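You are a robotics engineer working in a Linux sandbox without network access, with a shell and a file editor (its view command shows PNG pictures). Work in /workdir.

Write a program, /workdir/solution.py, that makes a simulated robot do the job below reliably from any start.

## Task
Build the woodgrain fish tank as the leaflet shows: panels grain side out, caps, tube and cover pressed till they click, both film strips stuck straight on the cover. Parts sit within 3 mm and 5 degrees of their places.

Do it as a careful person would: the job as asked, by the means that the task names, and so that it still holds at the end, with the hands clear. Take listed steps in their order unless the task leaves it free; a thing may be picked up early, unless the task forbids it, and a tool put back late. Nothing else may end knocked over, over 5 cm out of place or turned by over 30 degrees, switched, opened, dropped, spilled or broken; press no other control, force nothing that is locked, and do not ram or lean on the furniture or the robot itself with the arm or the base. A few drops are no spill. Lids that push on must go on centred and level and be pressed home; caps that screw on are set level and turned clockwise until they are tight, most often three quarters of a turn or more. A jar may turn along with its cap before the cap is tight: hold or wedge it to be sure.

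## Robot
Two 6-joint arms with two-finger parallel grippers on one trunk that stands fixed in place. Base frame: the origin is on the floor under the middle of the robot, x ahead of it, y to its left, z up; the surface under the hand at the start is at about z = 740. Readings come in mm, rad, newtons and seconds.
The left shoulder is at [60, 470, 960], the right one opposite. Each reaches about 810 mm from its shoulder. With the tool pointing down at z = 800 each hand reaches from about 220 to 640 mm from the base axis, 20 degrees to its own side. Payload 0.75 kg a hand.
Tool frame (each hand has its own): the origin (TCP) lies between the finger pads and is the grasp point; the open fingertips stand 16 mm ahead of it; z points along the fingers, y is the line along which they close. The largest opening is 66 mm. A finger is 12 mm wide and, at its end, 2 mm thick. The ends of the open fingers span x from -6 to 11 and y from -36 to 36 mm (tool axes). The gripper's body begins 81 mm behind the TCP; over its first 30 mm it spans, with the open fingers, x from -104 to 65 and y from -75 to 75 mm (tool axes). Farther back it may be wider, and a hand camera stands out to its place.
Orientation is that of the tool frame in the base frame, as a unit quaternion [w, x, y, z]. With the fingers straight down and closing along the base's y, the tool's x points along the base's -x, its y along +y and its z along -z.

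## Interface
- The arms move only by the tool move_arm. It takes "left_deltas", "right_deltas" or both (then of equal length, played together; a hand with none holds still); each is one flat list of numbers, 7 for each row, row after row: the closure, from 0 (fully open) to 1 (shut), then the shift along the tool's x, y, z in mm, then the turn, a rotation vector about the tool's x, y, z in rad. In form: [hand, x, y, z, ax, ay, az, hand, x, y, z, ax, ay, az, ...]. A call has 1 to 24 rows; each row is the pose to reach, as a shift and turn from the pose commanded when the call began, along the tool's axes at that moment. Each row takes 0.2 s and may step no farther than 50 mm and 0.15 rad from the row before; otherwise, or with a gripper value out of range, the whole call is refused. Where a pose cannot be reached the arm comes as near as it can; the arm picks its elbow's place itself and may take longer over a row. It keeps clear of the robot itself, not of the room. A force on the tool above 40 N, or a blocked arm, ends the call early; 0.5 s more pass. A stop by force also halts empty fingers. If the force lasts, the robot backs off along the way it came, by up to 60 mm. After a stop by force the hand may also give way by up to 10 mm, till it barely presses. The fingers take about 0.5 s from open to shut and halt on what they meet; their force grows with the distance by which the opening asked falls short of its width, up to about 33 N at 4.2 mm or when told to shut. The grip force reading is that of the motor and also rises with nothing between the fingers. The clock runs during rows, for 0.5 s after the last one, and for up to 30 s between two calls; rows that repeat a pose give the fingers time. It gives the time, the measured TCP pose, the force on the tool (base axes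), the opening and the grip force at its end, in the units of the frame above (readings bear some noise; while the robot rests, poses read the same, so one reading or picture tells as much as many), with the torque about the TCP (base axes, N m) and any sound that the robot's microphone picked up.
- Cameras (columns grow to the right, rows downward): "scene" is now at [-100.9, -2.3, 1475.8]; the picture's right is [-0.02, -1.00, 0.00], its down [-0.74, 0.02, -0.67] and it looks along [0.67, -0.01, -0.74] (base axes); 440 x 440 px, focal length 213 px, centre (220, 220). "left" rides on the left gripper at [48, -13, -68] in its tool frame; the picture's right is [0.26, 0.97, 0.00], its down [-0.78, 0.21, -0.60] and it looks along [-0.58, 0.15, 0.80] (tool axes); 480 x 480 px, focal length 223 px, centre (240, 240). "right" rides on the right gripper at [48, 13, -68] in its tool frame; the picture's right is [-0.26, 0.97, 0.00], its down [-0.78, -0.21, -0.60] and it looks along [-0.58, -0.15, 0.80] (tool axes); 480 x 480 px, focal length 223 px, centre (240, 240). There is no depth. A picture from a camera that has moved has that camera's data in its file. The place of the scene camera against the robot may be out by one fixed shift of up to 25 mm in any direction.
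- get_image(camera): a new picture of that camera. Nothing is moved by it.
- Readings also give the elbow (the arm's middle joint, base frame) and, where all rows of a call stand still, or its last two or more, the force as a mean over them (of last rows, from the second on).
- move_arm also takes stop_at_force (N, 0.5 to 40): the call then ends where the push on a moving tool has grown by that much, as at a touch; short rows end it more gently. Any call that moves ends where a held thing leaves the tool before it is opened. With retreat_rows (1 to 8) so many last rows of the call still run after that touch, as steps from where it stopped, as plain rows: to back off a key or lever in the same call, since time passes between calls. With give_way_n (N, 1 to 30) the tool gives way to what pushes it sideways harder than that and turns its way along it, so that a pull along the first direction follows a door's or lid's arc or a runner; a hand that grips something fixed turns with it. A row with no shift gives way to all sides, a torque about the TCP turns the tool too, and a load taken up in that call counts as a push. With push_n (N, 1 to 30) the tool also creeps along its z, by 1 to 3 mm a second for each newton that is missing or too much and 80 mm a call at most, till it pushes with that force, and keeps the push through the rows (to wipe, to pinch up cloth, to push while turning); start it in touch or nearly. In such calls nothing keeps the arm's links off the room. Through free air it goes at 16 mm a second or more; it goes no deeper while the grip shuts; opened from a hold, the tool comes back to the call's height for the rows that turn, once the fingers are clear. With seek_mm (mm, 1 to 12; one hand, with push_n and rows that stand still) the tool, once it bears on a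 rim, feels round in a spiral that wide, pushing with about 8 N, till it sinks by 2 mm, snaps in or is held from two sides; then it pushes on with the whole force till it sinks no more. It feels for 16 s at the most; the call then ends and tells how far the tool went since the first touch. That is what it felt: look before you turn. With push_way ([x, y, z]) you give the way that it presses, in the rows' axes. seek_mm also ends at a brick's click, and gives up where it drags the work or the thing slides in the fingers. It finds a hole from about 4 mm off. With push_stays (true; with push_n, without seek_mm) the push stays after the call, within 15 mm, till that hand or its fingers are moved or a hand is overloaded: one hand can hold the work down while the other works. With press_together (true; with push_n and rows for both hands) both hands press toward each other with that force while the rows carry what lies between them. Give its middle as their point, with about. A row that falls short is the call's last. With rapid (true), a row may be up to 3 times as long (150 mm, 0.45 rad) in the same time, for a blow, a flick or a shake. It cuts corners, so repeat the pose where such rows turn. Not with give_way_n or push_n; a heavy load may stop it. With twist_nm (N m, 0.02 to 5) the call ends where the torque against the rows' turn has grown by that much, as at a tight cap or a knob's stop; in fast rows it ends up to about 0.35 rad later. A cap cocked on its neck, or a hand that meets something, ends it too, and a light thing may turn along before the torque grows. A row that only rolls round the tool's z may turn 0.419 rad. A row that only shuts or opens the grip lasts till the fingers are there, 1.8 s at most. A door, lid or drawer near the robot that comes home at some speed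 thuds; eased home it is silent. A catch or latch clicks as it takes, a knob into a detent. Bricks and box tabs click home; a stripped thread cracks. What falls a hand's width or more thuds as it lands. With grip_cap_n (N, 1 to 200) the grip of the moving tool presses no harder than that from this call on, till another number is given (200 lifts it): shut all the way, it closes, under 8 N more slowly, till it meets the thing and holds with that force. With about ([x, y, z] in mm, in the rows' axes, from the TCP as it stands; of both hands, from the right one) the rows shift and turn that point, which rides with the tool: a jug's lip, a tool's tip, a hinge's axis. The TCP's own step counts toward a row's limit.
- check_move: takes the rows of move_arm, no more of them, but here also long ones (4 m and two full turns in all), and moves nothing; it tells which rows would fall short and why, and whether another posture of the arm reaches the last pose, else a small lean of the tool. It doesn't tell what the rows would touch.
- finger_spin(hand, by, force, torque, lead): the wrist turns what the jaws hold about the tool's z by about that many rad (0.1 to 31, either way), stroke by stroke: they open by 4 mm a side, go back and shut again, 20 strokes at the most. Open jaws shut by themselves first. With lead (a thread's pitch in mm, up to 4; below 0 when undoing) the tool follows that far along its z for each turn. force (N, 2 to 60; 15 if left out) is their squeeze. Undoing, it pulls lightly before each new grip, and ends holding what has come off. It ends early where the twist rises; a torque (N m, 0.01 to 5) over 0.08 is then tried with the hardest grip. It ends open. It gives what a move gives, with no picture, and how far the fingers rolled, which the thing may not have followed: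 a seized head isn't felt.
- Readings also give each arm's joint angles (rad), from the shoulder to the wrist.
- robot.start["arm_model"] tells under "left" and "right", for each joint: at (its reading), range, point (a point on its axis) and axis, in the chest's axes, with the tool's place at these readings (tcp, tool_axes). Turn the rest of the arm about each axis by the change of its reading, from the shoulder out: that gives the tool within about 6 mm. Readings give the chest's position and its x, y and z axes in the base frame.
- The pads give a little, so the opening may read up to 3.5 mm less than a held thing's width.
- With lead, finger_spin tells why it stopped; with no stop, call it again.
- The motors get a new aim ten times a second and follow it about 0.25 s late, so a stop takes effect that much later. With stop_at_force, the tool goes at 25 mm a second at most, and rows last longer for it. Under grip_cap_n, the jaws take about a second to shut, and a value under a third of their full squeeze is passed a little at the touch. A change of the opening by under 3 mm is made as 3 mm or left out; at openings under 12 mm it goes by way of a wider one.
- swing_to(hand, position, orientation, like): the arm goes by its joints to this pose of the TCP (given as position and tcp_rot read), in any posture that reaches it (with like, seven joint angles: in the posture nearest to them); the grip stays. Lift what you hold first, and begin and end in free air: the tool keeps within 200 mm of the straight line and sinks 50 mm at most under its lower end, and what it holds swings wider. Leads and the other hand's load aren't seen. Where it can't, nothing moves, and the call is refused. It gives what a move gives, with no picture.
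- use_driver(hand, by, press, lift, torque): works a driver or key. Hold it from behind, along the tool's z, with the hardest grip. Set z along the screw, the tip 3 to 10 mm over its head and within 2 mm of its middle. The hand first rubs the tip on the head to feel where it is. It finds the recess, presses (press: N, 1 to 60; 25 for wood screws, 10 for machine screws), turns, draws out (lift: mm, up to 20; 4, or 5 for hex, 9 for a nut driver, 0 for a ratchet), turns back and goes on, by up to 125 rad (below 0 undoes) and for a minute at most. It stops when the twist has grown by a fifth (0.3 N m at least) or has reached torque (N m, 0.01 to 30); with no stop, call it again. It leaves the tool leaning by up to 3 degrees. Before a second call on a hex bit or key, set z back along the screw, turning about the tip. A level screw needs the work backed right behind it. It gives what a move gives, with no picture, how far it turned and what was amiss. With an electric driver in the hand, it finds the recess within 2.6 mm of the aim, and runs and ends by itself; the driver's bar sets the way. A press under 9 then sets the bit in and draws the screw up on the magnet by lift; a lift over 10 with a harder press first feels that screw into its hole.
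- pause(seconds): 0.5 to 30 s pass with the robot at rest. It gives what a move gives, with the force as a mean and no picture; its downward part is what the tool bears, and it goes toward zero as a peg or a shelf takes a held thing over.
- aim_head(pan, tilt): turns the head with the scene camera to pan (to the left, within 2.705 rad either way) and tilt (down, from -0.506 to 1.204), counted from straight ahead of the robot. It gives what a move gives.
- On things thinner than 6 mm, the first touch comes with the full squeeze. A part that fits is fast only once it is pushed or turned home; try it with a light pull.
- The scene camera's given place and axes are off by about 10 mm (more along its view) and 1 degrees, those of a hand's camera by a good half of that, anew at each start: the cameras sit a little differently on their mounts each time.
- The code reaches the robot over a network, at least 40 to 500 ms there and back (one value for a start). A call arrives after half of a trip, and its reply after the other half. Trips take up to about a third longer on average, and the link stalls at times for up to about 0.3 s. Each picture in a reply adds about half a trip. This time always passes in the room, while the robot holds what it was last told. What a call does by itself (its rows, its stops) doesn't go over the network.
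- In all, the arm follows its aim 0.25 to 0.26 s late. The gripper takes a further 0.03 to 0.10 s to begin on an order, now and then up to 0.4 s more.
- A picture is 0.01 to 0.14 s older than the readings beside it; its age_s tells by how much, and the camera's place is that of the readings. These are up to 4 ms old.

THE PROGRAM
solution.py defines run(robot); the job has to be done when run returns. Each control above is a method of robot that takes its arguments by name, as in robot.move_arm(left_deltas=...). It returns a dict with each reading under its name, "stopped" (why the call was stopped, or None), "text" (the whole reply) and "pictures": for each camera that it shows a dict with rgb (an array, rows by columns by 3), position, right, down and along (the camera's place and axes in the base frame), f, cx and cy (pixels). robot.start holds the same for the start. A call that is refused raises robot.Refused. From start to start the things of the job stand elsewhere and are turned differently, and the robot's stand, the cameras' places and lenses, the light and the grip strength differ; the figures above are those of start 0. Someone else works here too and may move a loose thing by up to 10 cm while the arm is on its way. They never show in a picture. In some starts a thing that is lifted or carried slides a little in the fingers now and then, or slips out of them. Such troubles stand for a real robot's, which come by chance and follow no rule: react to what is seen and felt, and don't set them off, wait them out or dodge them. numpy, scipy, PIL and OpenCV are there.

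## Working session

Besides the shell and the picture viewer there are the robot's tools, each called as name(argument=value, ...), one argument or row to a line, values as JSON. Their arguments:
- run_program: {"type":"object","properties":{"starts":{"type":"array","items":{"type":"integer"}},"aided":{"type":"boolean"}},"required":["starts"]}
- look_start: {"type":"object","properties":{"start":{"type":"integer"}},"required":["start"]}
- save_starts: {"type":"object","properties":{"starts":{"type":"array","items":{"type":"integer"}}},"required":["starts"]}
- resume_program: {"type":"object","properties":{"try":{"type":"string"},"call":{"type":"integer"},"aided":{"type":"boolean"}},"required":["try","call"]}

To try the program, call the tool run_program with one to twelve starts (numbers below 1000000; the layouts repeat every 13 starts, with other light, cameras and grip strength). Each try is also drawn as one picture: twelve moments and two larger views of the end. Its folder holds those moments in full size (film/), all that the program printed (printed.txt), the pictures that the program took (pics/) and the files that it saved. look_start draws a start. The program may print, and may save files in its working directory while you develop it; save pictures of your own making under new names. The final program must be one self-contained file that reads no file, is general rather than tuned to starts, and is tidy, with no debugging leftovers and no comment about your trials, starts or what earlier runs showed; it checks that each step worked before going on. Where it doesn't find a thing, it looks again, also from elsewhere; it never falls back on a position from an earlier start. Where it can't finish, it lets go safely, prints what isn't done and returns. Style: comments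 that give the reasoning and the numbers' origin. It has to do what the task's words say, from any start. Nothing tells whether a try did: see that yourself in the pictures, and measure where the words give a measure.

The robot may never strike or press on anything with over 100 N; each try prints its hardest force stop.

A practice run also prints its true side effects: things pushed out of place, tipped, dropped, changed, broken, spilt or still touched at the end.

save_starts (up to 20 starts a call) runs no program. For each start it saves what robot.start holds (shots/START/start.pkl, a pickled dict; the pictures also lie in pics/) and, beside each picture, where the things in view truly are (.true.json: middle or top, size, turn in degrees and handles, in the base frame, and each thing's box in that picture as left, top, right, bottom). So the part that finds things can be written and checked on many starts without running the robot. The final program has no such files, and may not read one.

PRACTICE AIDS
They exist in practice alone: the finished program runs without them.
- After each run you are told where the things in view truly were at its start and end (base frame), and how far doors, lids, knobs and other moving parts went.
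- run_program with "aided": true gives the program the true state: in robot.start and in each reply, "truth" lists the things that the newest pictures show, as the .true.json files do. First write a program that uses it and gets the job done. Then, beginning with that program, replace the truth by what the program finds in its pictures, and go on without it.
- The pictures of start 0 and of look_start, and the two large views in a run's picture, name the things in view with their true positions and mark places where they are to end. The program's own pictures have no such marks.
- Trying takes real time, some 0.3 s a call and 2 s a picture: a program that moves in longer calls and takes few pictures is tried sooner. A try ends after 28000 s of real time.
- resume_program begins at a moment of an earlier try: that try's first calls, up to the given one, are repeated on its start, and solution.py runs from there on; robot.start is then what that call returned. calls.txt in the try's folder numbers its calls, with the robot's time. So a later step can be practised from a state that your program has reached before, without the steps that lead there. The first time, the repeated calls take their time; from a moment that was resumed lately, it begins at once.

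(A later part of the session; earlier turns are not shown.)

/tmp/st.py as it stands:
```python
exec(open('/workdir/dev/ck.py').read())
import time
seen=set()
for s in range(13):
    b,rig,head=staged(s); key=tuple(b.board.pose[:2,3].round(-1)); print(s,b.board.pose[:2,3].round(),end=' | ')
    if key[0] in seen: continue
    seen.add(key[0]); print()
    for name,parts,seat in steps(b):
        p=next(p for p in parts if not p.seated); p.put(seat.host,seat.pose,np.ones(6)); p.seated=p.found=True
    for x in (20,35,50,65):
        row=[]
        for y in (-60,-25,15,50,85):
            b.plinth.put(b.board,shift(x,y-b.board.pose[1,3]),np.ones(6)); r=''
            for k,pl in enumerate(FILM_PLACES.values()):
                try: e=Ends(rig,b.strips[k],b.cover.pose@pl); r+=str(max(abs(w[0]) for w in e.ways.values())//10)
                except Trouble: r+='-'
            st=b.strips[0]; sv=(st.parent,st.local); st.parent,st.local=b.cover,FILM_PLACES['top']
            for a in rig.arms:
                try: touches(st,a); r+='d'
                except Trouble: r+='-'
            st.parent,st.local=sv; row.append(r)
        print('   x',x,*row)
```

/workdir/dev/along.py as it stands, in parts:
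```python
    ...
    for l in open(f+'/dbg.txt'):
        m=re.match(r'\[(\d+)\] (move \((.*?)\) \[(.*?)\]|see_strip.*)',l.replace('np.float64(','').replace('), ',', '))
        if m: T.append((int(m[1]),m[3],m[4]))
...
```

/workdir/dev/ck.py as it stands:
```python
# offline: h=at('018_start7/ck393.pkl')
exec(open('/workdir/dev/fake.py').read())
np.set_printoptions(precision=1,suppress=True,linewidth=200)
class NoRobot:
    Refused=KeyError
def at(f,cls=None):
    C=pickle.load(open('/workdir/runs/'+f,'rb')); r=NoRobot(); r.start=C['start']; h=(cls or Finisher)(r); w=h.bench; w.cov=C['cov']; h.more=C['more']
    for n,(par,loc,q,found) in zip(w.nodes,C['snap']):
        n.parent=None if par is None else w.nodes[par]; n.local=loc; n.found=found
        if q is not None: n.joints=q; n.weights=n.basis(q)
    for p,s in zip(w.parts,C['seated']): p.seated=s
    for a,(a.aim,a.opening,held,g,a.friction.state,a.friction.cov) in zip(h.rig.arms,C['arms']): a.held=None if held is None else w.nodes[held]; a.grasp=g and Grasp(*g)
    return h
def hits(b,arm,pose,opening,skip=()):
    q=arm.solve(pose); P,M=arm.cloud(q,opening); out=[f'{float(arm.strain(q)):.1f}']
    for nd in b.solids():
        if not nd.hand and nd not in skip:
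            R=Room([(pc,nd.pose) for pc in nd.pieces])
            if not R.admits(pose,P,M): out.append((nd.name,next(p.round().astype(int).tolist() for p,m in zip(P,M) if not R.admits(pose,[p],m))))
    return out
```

```bash
cd /workdir && python dev/st.py 042 | cut -c1-900; for s in 152 155; do echo "== $s"; sed -n '/pick cover/,$p' runs/042_start$s/dbg.txt | grep -v "checkpoint\|shift_pl" | cut -c1-190 | head -$([ $s = 152 ] && echo 0 || echo 60); done
```

```text
150 | !dropped on purpose@147 | >> 1 (left hand): force at 57 N (the readings@169 | !missed the short panel@171 | cap@236:7p,2,2p | cap@266:7p,2,2p | cap@325:7p,7p,4,4p,0p | hood@398:1p,1,1p,1p | tube@432:14p,7,9p,6,9p | !the tube won't go home@482 | tube@484:16p,8,11p,6,11p | !the tube won't go home@532 | !no place to set down the tube@534
151 | !the long panel won't go home@71 | !out of reach@133 | cap@225:4p,0p | cap@307:8p,8p,8p,7p,2,1p | >> 5 (left hand): the held thing left the tool; the commanded @342 | !stopped on the way@342 | hood@396:2p,2,2p,2p | tube@429:21,15p,14 | !the tube has turned in the fingers@460 | tube@498:20,16,16 | !the tube won't go home@520 | tube@522:14p,12,13p,12 | !the tube has turned in the fingers@559 | >> 4 (left hand): force at 40 N (the readings@564 | !stopped on the way@564 | cover@611:1p,0,0p
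152 | !dropped on purpose@54 | lost panel@72 | !the long panel has been moved@72 | !the long panel won't go home@112 | cap@311:8p,8p,8p,8p,2,1p | cap@350:7p,2,3p | !the cap needed a closer look@385 | cap@394:9p,3,3p | cap@426:8p,2,2p | hood@482:1p,1,2p,2p | tube@514:16p,11,13p,10,14p | !the tube won't go home@563 | cover@594:1p,0,1p | lost strip@663 | lost strip@664 | lost strip@677 | lost strip@678 | lost strip@691 | lost strip@692 | !the film strip has slipped out@703 | >> 11 (right hand): force at 40 N (the readin@709 | lost strip@752 | !the film strip has been moved@753 | !no room for a hand at the film str@771 | !no hand can take it there@771 | !no room for a hand at the film str@772 | !no hand can take it there@772 | !no room for a hand at the film str@772 | !no hand can take it there@772 | !no room for a hand at the film str@772 | !no hand can take it there@772 | !no room for a ha
153 | !dropped on purpose@89 | cap@222:8p,3,2p | cap@255:7p,2,2p,2p | lost cap@298 | !the cap needed a closer look@306 | cap@314:6p,2,2p | cap@346:7p,2,2p,1p | hood@418:1p,2,2p,2p | tube@457:17,14p,11,12p,11 | !the tube won't go home@497 | !no place to set down the tube@499
154 | !dropped on purpose@69 | !the tank won't go home@361 | lost hood@402 | !the hood has been moved@402 | hood@443:2p,2,3p,3p | tube@476:15p,10 | !the tube has turned in the fingers@499
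155 | !dropped on purpose@96 | cap@234:4p,2p | hood@376:1p,1,1p,1p | tube@416:18,16,13p,11 | !the tube won't go home@448 | !the tube has turned in the fingers@457 | tube@480:17,17,19 | !the tube won't go home@501 | tube@503:15p,18p | cover@547:10p,4p,4p,4,8,7p | !the cover won't go home@597 | !no clear way@598
== 152
== 155
[535] pick cover right
[540]   look r 0.99/511
[545] clasp True width 55.2 off [-1.1  0.  -1.6  0.  -0.5  0. ] 2s
[547]   look r 1.00/441 cover* 1.00/236
[547] plan_route cover right 0.4 at [ -0. -22.  11.] dir [ 0.   0.6 -0.8] to [552. -41. 883.] 
[547] insert right
[549]   look r 0.90/398 hood 0.49/49 cover* 0.95/169
[551]   look l 0.72/373 finger* 0.38/13 plinth 0.48/52 hood 0.30/54 cover* 0.90/40 tank 0.00/14
[553]   look r 0.91/405 cover* 0.94/160
[554]   look l 0.70/349 finger* 0.12/8 finger* 0.50/10 plinth 0.43/51 hood 0.27/52 cover* 0.71/21 tank 0.00/14
[556]   look l 0.77/345 plinth 0.49/49 hood 0.22/45 cover* 0.97/30 tank 0.00/15
[556] height 10.5 at [ 0.2 -1.4  7.6  1.7 -0.3  0.1] +-0.8 
[557] push 4 tip [550.2 -53.8 893.4] force [-5.5 -4.2  2.7] 5s
[558] push 6 tip [549.7 -54.1 893.7] force [-4.7 -3.4  6.1] 2s
[559] push 4 tip [551.  -52.5 893.4] force [-0.6 -3.5  7.6] 6s
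[560] push 6 tip [550.4 -53.2 893.2] force [-2.4 -1.6  7.3] 2s
[561] push 4 tip [551.3 -51.9 892.9] force [ 0.9 -3.   9.3] 7s
[562] push 6 tip [551.2 -51.9 893. ] force [ 0.4 -0.8  7.5] 2s
[562] height 4.5 at [ 0.4 -0.7  3.6 -0.4  0.5  0. ] +-1.0 
[563] push 4 tip [551.8 -51.  892.8] force [ 5.3  0.  12.8] 6s
[564] push 6 tip [551.5 -51.2 892.8] force [ 2.5  3.  10.2] 2s
[564] height 4.0 at [ 0.6  0.1  3.4 -0.2  0.3  0.1] +-1.1 
[565] push 4 tip [552.7 -48.5 892.4] force [ 3.2 -0.7 12.7] 7s
[566] push 6 tip [552.2 -48.4 892.5] force [-2.5 -0.6  8.8] 2s
[566] height 3.9 at [ 1.2  2.9  3.1 -0.3  0.4 -0.1] +-1.1 
[567]   look l 0.76/328 finger* 0.44/9 plinth 0.54/48 hood 0.31/36 cover* 1.00/28 tank 0.00/15
[567] height 8.4 at [ 0.7  1.6  4.   2.6  0.3 -0.1] +-1.0 
[569]   look r 0.92/413 cover* 0.95/153
[570]   look l 0.74/345 finger* 0.11/9 plinth 0.57/51 hood 0.40/52 cover* 1.00/18 tank 0.00/16
[572]   look l 0.78/341 finger* 0.30/10 plinth 0.57/51 hood 0.50/46 cover* 1.00/30 tank 0.00/16
[572] height 6.8 at [ 0.1 -0.1  3.1  2.2  0.3 -0.1] +-0.8 
[573] push 4 tip [550.2 -51.2 891.1] force [1.1 0.  8.8] 6s
[574] push 6 tip [549.1 -51.8 891.5] force [-0.6  0.   7.8] 2s
[575] push 4 tip [550.7 -51.3 891.2] force [-1.8 -3.3  7.4] 6s
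[576] push 6 tip [550.4 -51.4 891.2] force [-1.3 -1.6  6.8] 3s
[577] push 4 tip [551.9 -50.4 890.8] force [ 2.7 -0.5 11.5] 6s
[578] push 6 tip [551.4 -50.5 890.8] force [-3.  -1.5  7.3] 2s
[579] push 4 tip [552.2 -49.7 890.5] force [ 4.5 -1.  11.8] 7s
[580] push 6 tip [551.8 -49.8 890.7] force [-5.3 -2.8  6.8] 3s
[580] height 2.6 at [ 0.9  0.3  2.4 -0.   0.4 -0. ] +-1.1 
[581]   look l 0.77/334 finger* 0.40/10 plinth 0.59/51 hood 0.33/36 cover* 1.00/29 tank 0.00/16
[581] height 7.7 at [0.4 0.1 3.7 2.3 0.3 0.1] +-0.9 
[583]   look r 0.94/421 cover* 0.95/147
[584]   look l 0.72/338 finger* 0.25/8 finger* 0.10/10 plinth 0.52/50 hood 0.40/52 cover* 1.00/15 tank 0.00/16
[586]   look l 0.81/332 plinth 0.62/50 hood 0.48/46 cover* 1.00/28 tank 0.00/13
[586] height 7.1 at [-0.5  1.6  3.5  2.2  0.   0.1] +-0.9 
[587] push 4 tip [549.9 -50.3 891.7] force [-8.1 -6.2  5.8] 6s
[588] push 6 tip [549.8 -50.4 891.6] force [ 8.2  3.8 13.9] 3s
[589] push 4 tip [550.  -50.2 891.6] force [-0.6 -0.8  8.7] 6s
[590] push 6 tip [549.7 -50.3 891.6] force [-1.  -1.2  7.7] 2s
[591] push 4 tip [551.2 -49.9 891.2] force [ 5.4 -0.1 14.7] 6s
[592] push 6 tip [550.4 -49.8 891.5] force [-6.  -4.1  6.4] 2s
[593] push 4 tip [552.1 -49.4 891. ] force [ 4.8  1.  12.3] 7s
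[594] push 6 tip [551.4 -49.3 891.3] force [-5.9 -4.4  6.4] 2s
[595] push 4 tip [553.1 -49.  891.3] force [ 4.1 -0.3 13.3] 7s
[596] push 6 tip [552.9 -48.9 891.3] force [ 2.7  2.7 12.7] 2s
[596] height 3.4 at [ 2.3  1.6  2.7 -0.3  0.3 -0.2] +-1.3 
[597]   look l 0.76/329 plinth 0.62/50 hood 0.21/39 cover* 1.00/27 tank 0.00/14
[597] height 7.8 at [ 1.5  1.1  3.8  2.3  0.2 -0.2] +-1.0 
[597] TROUBLE the cover won't go home
```

```bash
cd /workdir && sed -n '/lay_film/,$p' runs/042_start152/dbg.txt | grep -v "checkpoint\|shift_pl" | sed 's/np.float64//g' | cut -c1-210 | sed -n '1,4p;18,75p'
```

```text
[620] ===== 15 lay_film  clock None
[622] __init__ [(10, 180), (0, 0)] 
[626]   look l 0.86/500 finger* 0.63/38 short panel 0.32/22
[627]   look r 0.93/492
[642] move (0, -6, 55) [-1.   1.  55.1  0.3  0.1 -1.1] [ 1.8  0.5 -1.3] [ 0.1  1.5 -1.1] [(308, 44, 821, 1), (364, 43, 772, 0)] 3s
[643] move (0, -1, 55) [-1.  -0.6 54.9  1.1  0.2 -0.9] [-0.3 -0.2 -0.5] [ 0.  -0.4 -0.8] [(308, 43, 828, 1), (364, 43, 772, 0)] 2s
[644] move (0, (0.7827560895096837), 55) [-1.   0.2 55.1  0.2  0.3 -0.9] [ 1.  -1.   0.1] [ 0.4  0.6 -0.8] [(308, 44, 833, 1), (364, 43, 772, 0)] 2s
[645] move (0, (2.307648050064826), 55) [-0.7 -0.5 56.7  1.2  0.1 -1. ] [ 1.  -2.8 -1.1] [ 0.4  2.6 -0.7] [(308, 43, 835, 1), (364, 43, 772, 0)] 2s
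[646] move (0, (2.327080201280063), 55) [-0.1 -0.5 56.   0.   0.1 -1. ] [ 1.2 -2.9 -1.4] [-2.   1.  -1.1] [(309, 44, 833, 2), (364, 43, 772, 0)] 2s
[647] move (0, (2.4834143455215476), 55) [-1.7 -0.2 56.1 -0.2  0.4 -0.9] [-1.  -5.3 -1.5] [-0.1  4.3 -1.1] [(307, 43, 834, 1), (364, 43, 772, 0)] 2s
[648] move (0, -6, 55) [-1.7  1.  54.7 -0.7  0.3 -0.8] [-0.8  0.8 -0.1] [-1.7 -0.1 -0.8] [(307, 44, 821, 2), (364, 43, 772, 0)] 2s
[650] move (0, -2, 28) [-1.5  1.  25.4  0.4  0.6 -0.6] [ 2.5 -0.8  0.4] [-0.9 -0.6 -1.5] [(522, 28, 937, 1), (364, 43, 772, 0)] 10s
[651] move (0, -2, 28) [-0.8  1.  27.  -1.4  0.2 -0.6] [ 0.6  0.7 -0.8] [-4.8 -1.8 -0.8] [(523, 29, 938, 2), (364, 43, 772, 0)] 
[652] move (0, (0.25597887971626676), 14) [ 0.  -0.4 13.6 -0.4  0.2 -0.5] [ 2.7 -1.3 -1.2] [-1.3  0.  -0.4] [(524, 27, 931, 0), (364, 43, 772, 0)] 3s
[653] move (0, (2.574349875010343), 10) [-1.2 -0.3 11.7 -0.4  0.  -0.5] [ 2.3 -1.7 -1.1] [-0.9  1.3 -0.5] [(523, 27, 930, 0), (364, 43, 772, 0)] 
[654]   look l 0.77/276 film strip 0.55/82
[655]   look r 0.65/253 tank 0.57/14 film strip 0.27/62
[655] see_strip 0.4305555555555556 [-6.4 -0.  13.3 -0.5  5.7 -0.9] 2s
[656] move (0, (2.1438451012080737), 7) [-2.   0.8  8.4 -0.4  0.1 -0.6] [-0.5  0.   0. ] [ 1.5  2.  -0.1] [(523, 28, 924, 0), (364, 43, 772, 0)] 3s
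[657] move (0, (2.277998599164936), 4.5) [-0.3  0.9  5.1 -0.8  0.  -0.6] [ 3.9 -1.4 -0.6] [-2.1 -0.4 -0.8] [(526, 28, 920, 0), (364, 43, 772, 0)] 2s
[658] move (0, (1.9725725269656231), 2.5) [ 0.1  0.7  3.9 -0.6 -0.3 -0.6] [ 2.5 -1.2  1. ] [2.9 2.1 0.7] [(525, 27, 919, 8), (364, 43, 772, 0)] 3s
[659] move (0, (1.925619685525102), -1) [ 0.4  1.4  3.1 -0.7 -0.1 -0.5] [1.1 0.4 2.1] [1.6 1.6 0.7] [(525, 28, 918, 1), (364, 43, 772, 0)] 4s
[660]   look l 0.76/289 hood 0.50/8 film strip 0.47/73
[661]   look r 0.61/252 finger* 0.00/15 long panel 0.67/9 film strip 0.18/65
[661] see_strip 0.3333333333333333 [2.1 0.  0.5 0.  0.  1.9] 3s
[662] move (0, -9, 24) [-0.8  0.2 23.5  1.1  0.1 -0.8] [1.7 0.4 0.4] [-3.3 -0.9 -0.8] [(522, 27, 930, 0), (364, 43, 772, 0)] 9s
[663]   look l 0.80/195 plinth 0.50/24 cover 0.67/57 film strip(LOST) 0.00/0
[664]   look r 0.81/167 short panel 0.69/48 film strip(LOST) 0.00/0
[665] move (0, -2, 28) [-0.  -1.1 28.2  0.7 -0.1 -0.4] [ 3.9 -1.5  0.1] [-2.1 -1.5 -1.3] [(523, 26, 939, 1), (364, 43, 772, 0)] 3s
[666] move (0, (0.6878282717294291), 14) [-0.2  0.3 14.2 -0.6 -0.1 -0.3] [ 2.  -0.9 -1.3] [ 3.1  2.  -0.1] [(523, 27, 928, 0), (364, 43, 772, 0)] 2s
[667] move (0, (2.1531661237621913), 10) [-1.4  0.1 10.1 -0.3  0.2 -0.2] [ 3.9 -3.2  0.6] [-0.9  2.  -0.6] [(522, 27, 926, 0), (364, 43, 772, 0)] 2s
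[668]   look l 0.72/283 film strip 0.32/77
[669]   look r 0.73/244 finger* 0.00/9 film strip 0.27/51
[669] see_strip 0.3046875 [ 1.1 -0.3 10.2  0.6 -2.9 -0.8] 2s
[670] move (0, (2.1084926077073423), 7) [-1.6 -0.3  6.9  0.   0.2 -0.4] [ 3.2 -0.8  0.3] [-5.7 -1.  -1.3] [(522, 27, 923, 0), (364, 43, 772, 0)] 2s
[671] move (0, (2.137199533345333), 4.5) [-1.2  0.2  5.1 -1.5  0.1 -0.5] [ 2.1 -0.5 -1.2] [-7.7 -2.6 -0.9] [(523, 28, 921, 2), (364, 43, 772, 0)] 2s
[672] move (0, (2.1345125357595585), 2.5) [-1.1  0.   3.5  0.4 -0.1 -0.3] [-0.2  1.2  0.1] [-2.6 -0.6  0.5] [(523, 27, 919, 1), (364, 43, 772, 0)] 4s
[673] move (0, (2.259445850097871), -1) [-0.7  0.4  2.7  0.2  0.1 -0.3] [-1.5  0.6  2.7] [-6.1 -1.2 -1.4] [(523, 28, 918, 0), (364, 43, 772, 0)] 5s
[674]   look l 0.64/329 film strip 0.22/88
[675]   look r 0.64/263 cover 0.64/14 film strip 0.19/70
[675] see_strip 0.20253164556962025 [-0.7 -0.  -0.5 -0.  -0.1 -0.2] 3s
[676] move (0, -9, 24) [ 0.1  1.  21.   0.3  0.2 -0.5] [ 0.2  1.6 -1.4] [ 4.1  1.7 -0.5] [(523, 28, 928, 0), (364, 43, 772, 0)] 8s
[677]   look l 0.86/212 cover 0.69/58 film strip(LOST) 0.00/0
[678]   look r 0.80/166 hood 0.64/11 short panel 0.64/50 film strip(LOST) 0.00/0
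[679] move (0, -2, 28) [-1.4 -0.3 24.8  0.4 -0.   0.2] [ 3.8 -2.5 -0.9] [ 4.6  4.2 -1.2] [(522, 27, 933, 3), (364, 43, 772, 0)] 4s
[680] move (0, (-1.5138151028566373), 14) [-0.   0.4 14.9 -0.9 -0.3  0.3] [ 2.8 -0.1 -0.9] [ 4.9  2.8 -0.5] [(524, 28, 925, 1), (364, 43, 772, 0)] 4s
[681] move (0, (-0.6450775269279585), 10) [ 0.3  0.2  9.6 -0.2 -0.1  0.4] [ 1.4  0.3 -1.2] [2.9 1.5 0. ] [(524, 28, 922, 1), (364, 43, 772, 0)] 4s
[682]   look l 0.71/287 film strip 0.29/77
[683]   look r 0.75/245 finger* 0.00/9 film strip 0.39/59
[683] see_strip 0.33088235294117646 [ 1.6 -0.2 10.   0.5 -2.7 -0.7] 2s
[684] move (0, (1.6348392624034749), 7) [-0.8  0.1  7.1  0.5  0.1 -0. ] [ 0.7 -0.8 -0.3] [ 0.6  1.4 -1.2] [(522, 27, 923, 0), (364, 43, 772, 0)] 3s
[685] move (0, (2.3405849216009957), 4.5) [-1.3 -0.   4.6 -0.2 -0.1  0.1] [ 1.7 -0.9 -1. ] [-1.3  0.1 -0.9] [(522, 27, 920, 1), (364, 43, 772, 0)] 3s
[686] move (0, (2.4758812919969153), 2.5) [-1.8  0.4  3.  -0.3  0.2  0.1] [-0.3 -1.9  0.5] [-1.9  1.5 -0.6] [(522, 28, 919, 1), (364, 43, 772, 0)] 3s
[687] move (0, (2.401627278542099), -1) [-0.7  0.1  2.6  0.1  0.  -0.1] [ 1.5 -0.2  1.6] [0.7 2.4 2.3] [(523, 27, 918, 0), (364, 43, 772, 0)] 4s
[688]   look l 0.68/328 hood 0.46/13 film strip 0.41/87
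[689]   look r 0.63/273 finger* 0.00/8 finger* 0.60/10 cover 0.69/13 film strip 0.19/72
[689] see_strip 0.31446540880503143 [-1.4 -0.  -0.4 -0.  -0.1 -0.4] 3s
[690] move (0, -9, 24) [-0.6  0.9 21.3 -0.   0.2 -0.2] [-0.3  0.8 -1.1] [ 0.2  0.3 -0.2] [(523, 28, 928, 0), (364, 43, 772, 0)] 8s
[691]   look l 0.84/209 plinth 0.68/28 cover 0.69/58 film strip(LOST) 0.00/0
[692]   look r 0.78/173 hood 0.62/13 short panel 0.65/51 film strip(LOST) 0.00/0
[693] move (0, -2, 28) [-1.4  0.5 24.6  0.3  0.4  0.2] [ 3.  -2.6 -0.9] [ 3.4  4.  -0.8] [(522, 28, 933, 0), (364, 43, 772, 0)] 3s
[694] move (0, (-2.1909133706736714), 14) [ 0.7 -0.7 12.2  0.8  0.1  0.1] [2.5 0.5 0.9] [-1.4 -1.  -1.5] [(526, 27, 923, 0), (364, 43, 772, 0)] 4s
```

```bash
cd /workdir && ls bak && tar czf bak/17.tgz src exp dev && wc -l src/*.py && cat dev/mk.sh && ls
```

```text
10.tgz
12.tgz
13.tgz
14.tgz
15.tgz
16.tgz
final_039.py
   150 src/10_geom.py
    72 src/20_shapes.py
   138 src/25_parts.py
   378 src/30_vision.py
   228 src/40_arm.py
   177 src/45_bench.py
   241 src/50_find.py
   248 src/55_plan.py
   182 src/60_skills.py
   168 src/65_handle.py
   318 src/70_build.py
   261 src/75_film.py
    43 src/80_job.py
  2604 total
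#!/bin/bash
# mk.sh [experiment file]: development build; mk.sh final: the finished program
cd /workdir
if [ "$1" = final ]; then cat src/*.py > solution.py; else cat src/*.py dev/log.py "$@" > solution.py; echo 'run=spied(run)' >> solution.py; fi
python3 -c "compile(open('solution.py').read(),'solution.py','exec')" && wc -l solution.py
bak
dev
exp
pics
runs
shots
solution.py
src
start0
t.py
t2.py
tr.py
v
```

```bash
cd /workdir && cat src/75_film.py
```

```text
# ----------------------------------------------------------------------------
# The film strips. They are limp, so each hand pinches one overhanging end by
# its faces and the two carry a strip between them.
# ----------------------------------------------------------------------------

BEND = 34.0  # degrees: the flattest that a hand can point with its palm clear of the board
BITE = 9.0  # how much of an end the pads take

# The strips' places on the cover: the middles of its flat top and of its slope.
FILM_PLACES = {"top": shift(11, 0, 30.5), "slope": shift(-17, 0, 19) @ turn(1, -np.pi / 4) @ shift(z=0.5)}

# Stages of a hand: its opening, and how far its lower finger is outward and upward of where it holds the end.
ABOVE, BESIDE, UNDER = (22, 22, 30), (22, 22, -17), (22, -0.5, -20)
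# Fingers shut on the flat strip would drive it lengthwise, so the lower one first raises the end to their
# slant. So would a hand that moved while the other was still open; the last 6 mm are shut with the TCP at rest.
SHUTTING, SHUT = ((22, 0, -2), (14, 0, -1), (6, 1.7, -1.5)), (0, 0, 1)
# The hands come together as they rise, so that the strip peels off from both ends instead of being stretched.
PEELING = ((0, -4, 12), (0, -9, 24), (0, -12, 40), (0, -6, 55))
# Carried, it sags by 12 mm. Much higher over the cover, the left wrist would come to its limit.
CARRYING, AWAY = (0, -2, 28), (6, 25, 17)


def end_pose(side, slant, way_round, opening, out, up):
    """The tool's pose against the strip. It may come at a slant, and with its camera on either side."""
    end = turn(2, np.pi * (side == "right")) @ shift(0, FOLD + out, up) @ turn(0, BEND * DEG)
    return (end @ shift(0, TAB - BITE / 2, opening / 2) @ turn(2, slant * DEG) @ turn(0, np.pi / 2)
            @ turn(2, way_round * DEG) @ shift(*BITE / 2 * EZ - TIP_CORNERS.mean(0)))


class Ends:
    """Both hands at the ends of one strip."""

    def __init__(self, rig, strip, place):
        self.rig, cover, room = rig, strip.world.cover, Room(standing(strip.world, strip))
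        over = cover.pose @ FILM_PLACES["top"]
        self.route = [strip.pose, shift(z=over[2, 3] - strip.pose[2, 3]) @ strip.pose, over]
        stages = [(strip.pose, stage) for stage in (ABOVE, BESIDE, UNDER, SHUTTING[0])]
        stages += [(frame, CARRYING) for frame in self.route]
        stages += [(cover.pose @ place, stage) for stage in (CARRYING, (AWAY[0], 0, 0), AWAY)]

        def cost(arm, way):
            angles = [arm.solve(frame @ end_pose(arm.side, *way, *stage)) for frame, stage in stages]
            strain = arm.strain(np.array(angles)).max()
            # Between the plinth, the board and the rack, the hands may have to do with less room than elsewhere.
            for room.care in (1, 0.6, 0.25) if np.isfinite(strain) else ():
                if all(room.admits_arm(arm, q, stage[0]) for q, (_, stage) in zip(angles, stages)):
                    return strain / 2 + abs(way[0]) / 20 + way[1] / 360 + 5 * (1 - room.care) ** 2
            return np.inf

        self.offset = np.eye(4)  # how far from the planned spots the fingers shut
        self.strip, self.holding, self.laid, self.trim = strip, set(), False, np.zeros(6)
        best = {arm: min((cost(arm, way), way) for way in itertools.product(range(-30, 31, 10), (0, 180))) for arm in rig.arms}
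        self.effort, self.ways = max(best.values())[0], {arm: way for arm, (_, way) in best.items()}
        require(np.isfinite(self.effort), "no room for a hand at the film strip's end")

    def pose(self, arm, stage):
        return end_pose(arm.side, *self.ways[arm], *stage)

    def move(self, frames, stages, speed, free=True):
        """Takes the hands, in step, through these stages at these poses of the strip."""
        paths = {}
        for arm in self.rig.arms:
            arm.opening = stages[-1][0]
            paths[arm] = arm.line(*(frame @ self.pose(arm, stage) for frame in frames for stage in stages), steps=8)
            require(np.isfinite(arm.strain(np.array(paths[arm]))).all(), "out of reach")
        require(self.rig.follow(paths, speed, free), "stopped on the way")

    def settle(self, frame, stage):
        """Moves to a stage in free air, and again while the readings show a hand to be over 2 mm off."""
        for _ in range(3):
            self.move([frame], [stage], 40)
            if all(np.linalg.norm(apply(arm.tool.pose, TIP) - apply(frame @ self.pose(arm, stage), TIP)) < 2 for arm in self.rig.arms):
                break

    def halves(self):
        """Where the strip would be by each hand, if that holds it as planned."""
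        return [arm.tool.pose @ inv(self.pose(arm, (0, 0, 0))) for arm in self.rig.arms]

    def between(self):
        """The pose of the strip when it is taut between the hands."""
        halves = self.halves()
        left, right = apply(halves[0], FOLD * EY), apply(halves[1], -FOLD * EY)
        along = unit(left - right)
        across = unit(np.cross(along, sum(halves)[:3, 2]))
        pose = shift(*(left + right) / 2)
        pose[:3, :3] = np.column_stack([across, along, np.cross(across, along)])
        return pose

    def lower(self, frame, heights):
        """Brings the strip down taut, as slack would stick as a hump. Each hand aims 1.8 mm farther out
        than it is, for a pull of about 2 N. That also bends the arms aside, which each step trims out."""
        for height in heights:
            left, right = self.halves()
            out = (left - right)[:3, 3] @ frame[:3, 1] / 2 + 1.8
            require(out < 4.5, "the film strip has slipped out")  # held at both ends, it stops the hands sooner
            self.move([frame @ twist(self.trim)], [(0, out, height)], 20, free=False)
            if height > 0:
                self.trim -= 0.6 * untwist(inv(frame @ shift(z=height)) @ self.between())


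def touches(strip, arm, room):
    """Poses in which the shut fingertips touch the arm's half of the strip, every 22 mm."""
    spots = apply(strip.pose, np.outer(np.arange(0.5, 4) * TAB * SIDE[arm.side], EY) + 0.5 * EZ)

    def poses_with(attitude):
        corners = apply(attitude, np.vstack([TIP_CORNERS + side * EY for side in (-2, 2)]))
        depths = -corners @ strip.pose[:3, 2]
        return np.array([shift(*spot - corners[depths > depths.max() - 1].mean(0)) @ attitude for spot in spots])

    def strain(poses):
        return arm.strain(arm.solve(shift(z=25) @ poses)).max()

    # Straight down, the hands don't reach so high; they lean toward their shoulders.
    axis = unit(np.cross(EZ, shoulder(arm.side) - spots[0]))
    attitudes = [twist([0, 0, 0, *lean * DEG * axis]) @ pose for lean in (25, 40) for pose in turned(turn(1, np.pi), 0, 360, 45)]
    for poses in sorted(map(poses_with, attitudes), key=strain):
        if all(room.admits_arm(arm, q, 0) for z in (25, 3) for q in arm.solve(shift(z=z) @ poses)):
            return poses
    raise Trouble("no way to press the film strip down")


class Finisher(Builder):
    ends = None  # the hands' hold on the strip in work

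    def efforts_ahead(self):
        yield from super().efforts_ahead()
        yield from (Ends(self.rig, strip, place).effort for strip, place in zip(self.bench.strips, FILM_PLACES.values()))

    def peel(self, strip, ends):
        arms = self.rig.arms
        self.rig.grip({arm: ABOVE[0] for arm in arms})
        for arm in arms:
            self.travel(arm, arm.solve(strip.pose @ ends.pose(arm, ABOVE)))
        for stage in (BESIDE, UNDER):
            for arm in arms:
                self.look(arm.camera)
            require(strip.found, "the film strip has been moved")
            ends.settle(strip.pose, stage)
        strip.found, ends.holding = False, set(arms)
        for stage in SHUTTING[:-1]:
            ends.move([strip.pose], [stage], 25)
        ends.settle(strip.pose, SHUTTING[-1])
        self.rig.grip({arm: 0.0 for arm in arms})
        ends.offset = flattened(inv(strip.pose) @ ends.between())
        for stage in PEELING:
            ends.move([strip.pose], [stage], 25, free=False)
        for other in self.bench.strips:
            other.doubt([0 if other.seated else 3] * 2 + [0] * 4)
        # A tug tells whether both hands have it, while it can still be put back.
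        ends.move([strip.pose], [(0, -1, 55)], 25, free=False)
        ends.lower(strip.pose, [55] * 4)
        ends.move([strip.pose], PEELING[-1:], 25, free=False)
        ends.trim[:] = 0

    def see_strip(self, strip, pose, bend, sigmas):
        """Fits the strip from about that pose in both hands' cameras. Gives the share of its edges that they show."""
        cover = self.bench.cover
        strip.pieces, strip.found, strip.seated = strip_shape(bend), True, True
        strip.put(cover, inv(cover.pose) @ pose, sigmas)
        return tally(self.look(arm.camera).supports[strip] for arm in self.rig.arms)[0]

    def lay(self, strip, ends, place):
        """Till it is pressed, a strip comes off again; so one that lies askew is laid anew."""
        bench, rig, aim = self.bench, self.rig, place @ ends.offset
        cover, steepness = bench.cover, place[2, 0]
        ends.move(ends.route[1:], [CARRYING], 90)
        for last in (False, False, False, True):
            ends.move([cover.pose @ aim], [CARRYING], 50)
            ends.lower(cover.pose @ aim, (14, 10))
            self.see_strip(strip, ends.between(), BEND, [3, 0, 2, 0.5, 3, 1.5])
            # It keeps about a quarter of its sag to the side, and on the slope its lower edge lands first.
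            sag = np.clip((inv(place) @ strip.local)[0, 3], -4, 4)
            ends.lower(cover.pose @ aim @ shift(1.1 * steepness - 0.25 * sag), (7, 4.5, 2.5, -1))
            # Only against the black cover does it show well: the table has its colour.
            share = self.see_strip(strip, cover.pose @ place, BEND, [3, 0, 0.3, 0.1, 0.3, 1.5])
            miss = flattened(inv(place) @ strip.local)
            if last or (share > 0.4 and abs(miss[0, 3]) < min(1.9, 3.2 - FOLD * abs(yaw_of(miss)))):
                break
            ends.move([cover.pose @ aim], PEELING[:2], 20, free=False)
            strip.found = False
            for part in (bench.plinth, bench.tank, bench.hood):
                part.unsettle(2)  # the glue drags them along
            for arm in rig.arms:
                self.look(arm.camera)
            if share > 0.4:
                aim = aim @ twist(-untwist(miss) / 2)  # about half of a miss is chance
        require(share > 0.3, "the film strip has slipped out")
        rig.command({arm: [arm.pushing(arm.tool.pose, np.zeros(3))] * 2 for arm in rig.arms})
        strip.pieces, ends.laid = strip_shape(0), True

    def release(self, ends, arm):
        """Opens a little and draws the lower finger out from under the strip's end."""
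        self.rig.grip({arm: AWAY[0]})
        away = arm.tool.pose @ inv(ends.pose(arm, (0, 0, 0))) @ ends.pose(arm, AWAY)
        self.rig.follow({arm: arm.line(away)}, 20, free=False)
        ends.holding.remove(arm)

    def take_back(self, ends):
        """Carries the strip back to where it lay. How it lies there, a search has to tell."""
        strip, board, home = ends.strip, self.bench.board, ends.route[0]
        strip.pieces, strip.found, strip.seated = strip_shape(DROOP), False, False
        strip.put(board, inv(board.pose) @ home, np.zeros(6))
        reached = np.argmin([np.linalg.norm((frame @ shift(z=CARRYING[2]) - ends.between())[:3, 3]) for frame in ends.route])
        with contextlib.suppress(Trouble):
            ends.move(ends.route[reached::-1], [CARRYING], 60, free=False)
            ends.move([home], [*PEELING[1::-1], SHUT], 25, free=False)

    def recover(self):
        """Hands that are left pinching a strip first let go of it, or they would tear it away."""
        ends = self.ends
        if ends and ends.holding:
            if not ends.laid:
                self.take_back(ends)
            for arm in list(ends.holding):
                self.release(ends, arm)
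        super().recover()

    def dab(self, strip, arm):
        """Presses the arm's half of the strip down with the shut fingertips, from the middle outward.

        On the slope the push leans only half as far as the face does, so that the tank doesn't tip."""
        way, poses = -unit(strip.pose[:3, 2] + EZ), touches(strip, arm, self.room(arm))
        self.rig.grip({arm: 0.0})
        self.travel(arm, arm.solve(shift(z=25) @ poses[0]))
        for last, pose in zip([poses[0], *poses], poses):
            self.rig.follow({arm: arm.line(shift(*-7 * way) @ last, shift(*-7 * way) @ pose, pose)}, 35, free=False)
            self.rig.command({arm: [arm.pushing(pose, force * way) for force in (3, 6, 6, 6)]})
        self.withdraw(arm, [-25 * way])

    def lay_film(self, place):
        """Takes the next step toward a strip laid at that place on the cover. Tells whether it is."""
        bench = self.bench
        self.take_stock(bench.plinth, *bench.strips)
        for arm in self.rig.arms:
            self.make_way_for(arm)
        strip = next((strip for strip in bench.strips if strip.found and not strip.seated), None)
        require(strip and bench.cover.found, "a part isn't in sight")
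        try:
            self.ends = Ends(self.rig, strip, place)
        except Trouble:
            self.shift_plinth(self.best_station(lambda: [Ends(self.rig, strip, place).effort]))
            return False
        self.peel(strip, self.ends)
        self.lay(strip, self.ends, place)
        return True

    def press_film(self, place):
        """The glue clings to a finger that is drawn out, and would drag the strip along. So one hand
        holds on while the other lets go and presses its half down."""
        ends, strip, arms = self.ends, self.ends.strip, self.rig.arms
        for arm in arms:
            if arm in ends.holding:
                self.release(ends, arm)
            if not ends.holding:
                self.make_way_for(arm)
            self.dab(strip, arm)
        self.rig.grip({arm: OPEN for arm in arms})
        self.bench.plinth.unsettle(1)
        share = self.see_strip(strip, self.bench.cover.pose @ place, 0, [2, 2, 0.2, 0.1, 0.3, 1])
        require(share > 0.4, "the film strip doesn't lie flat")
        return True
```

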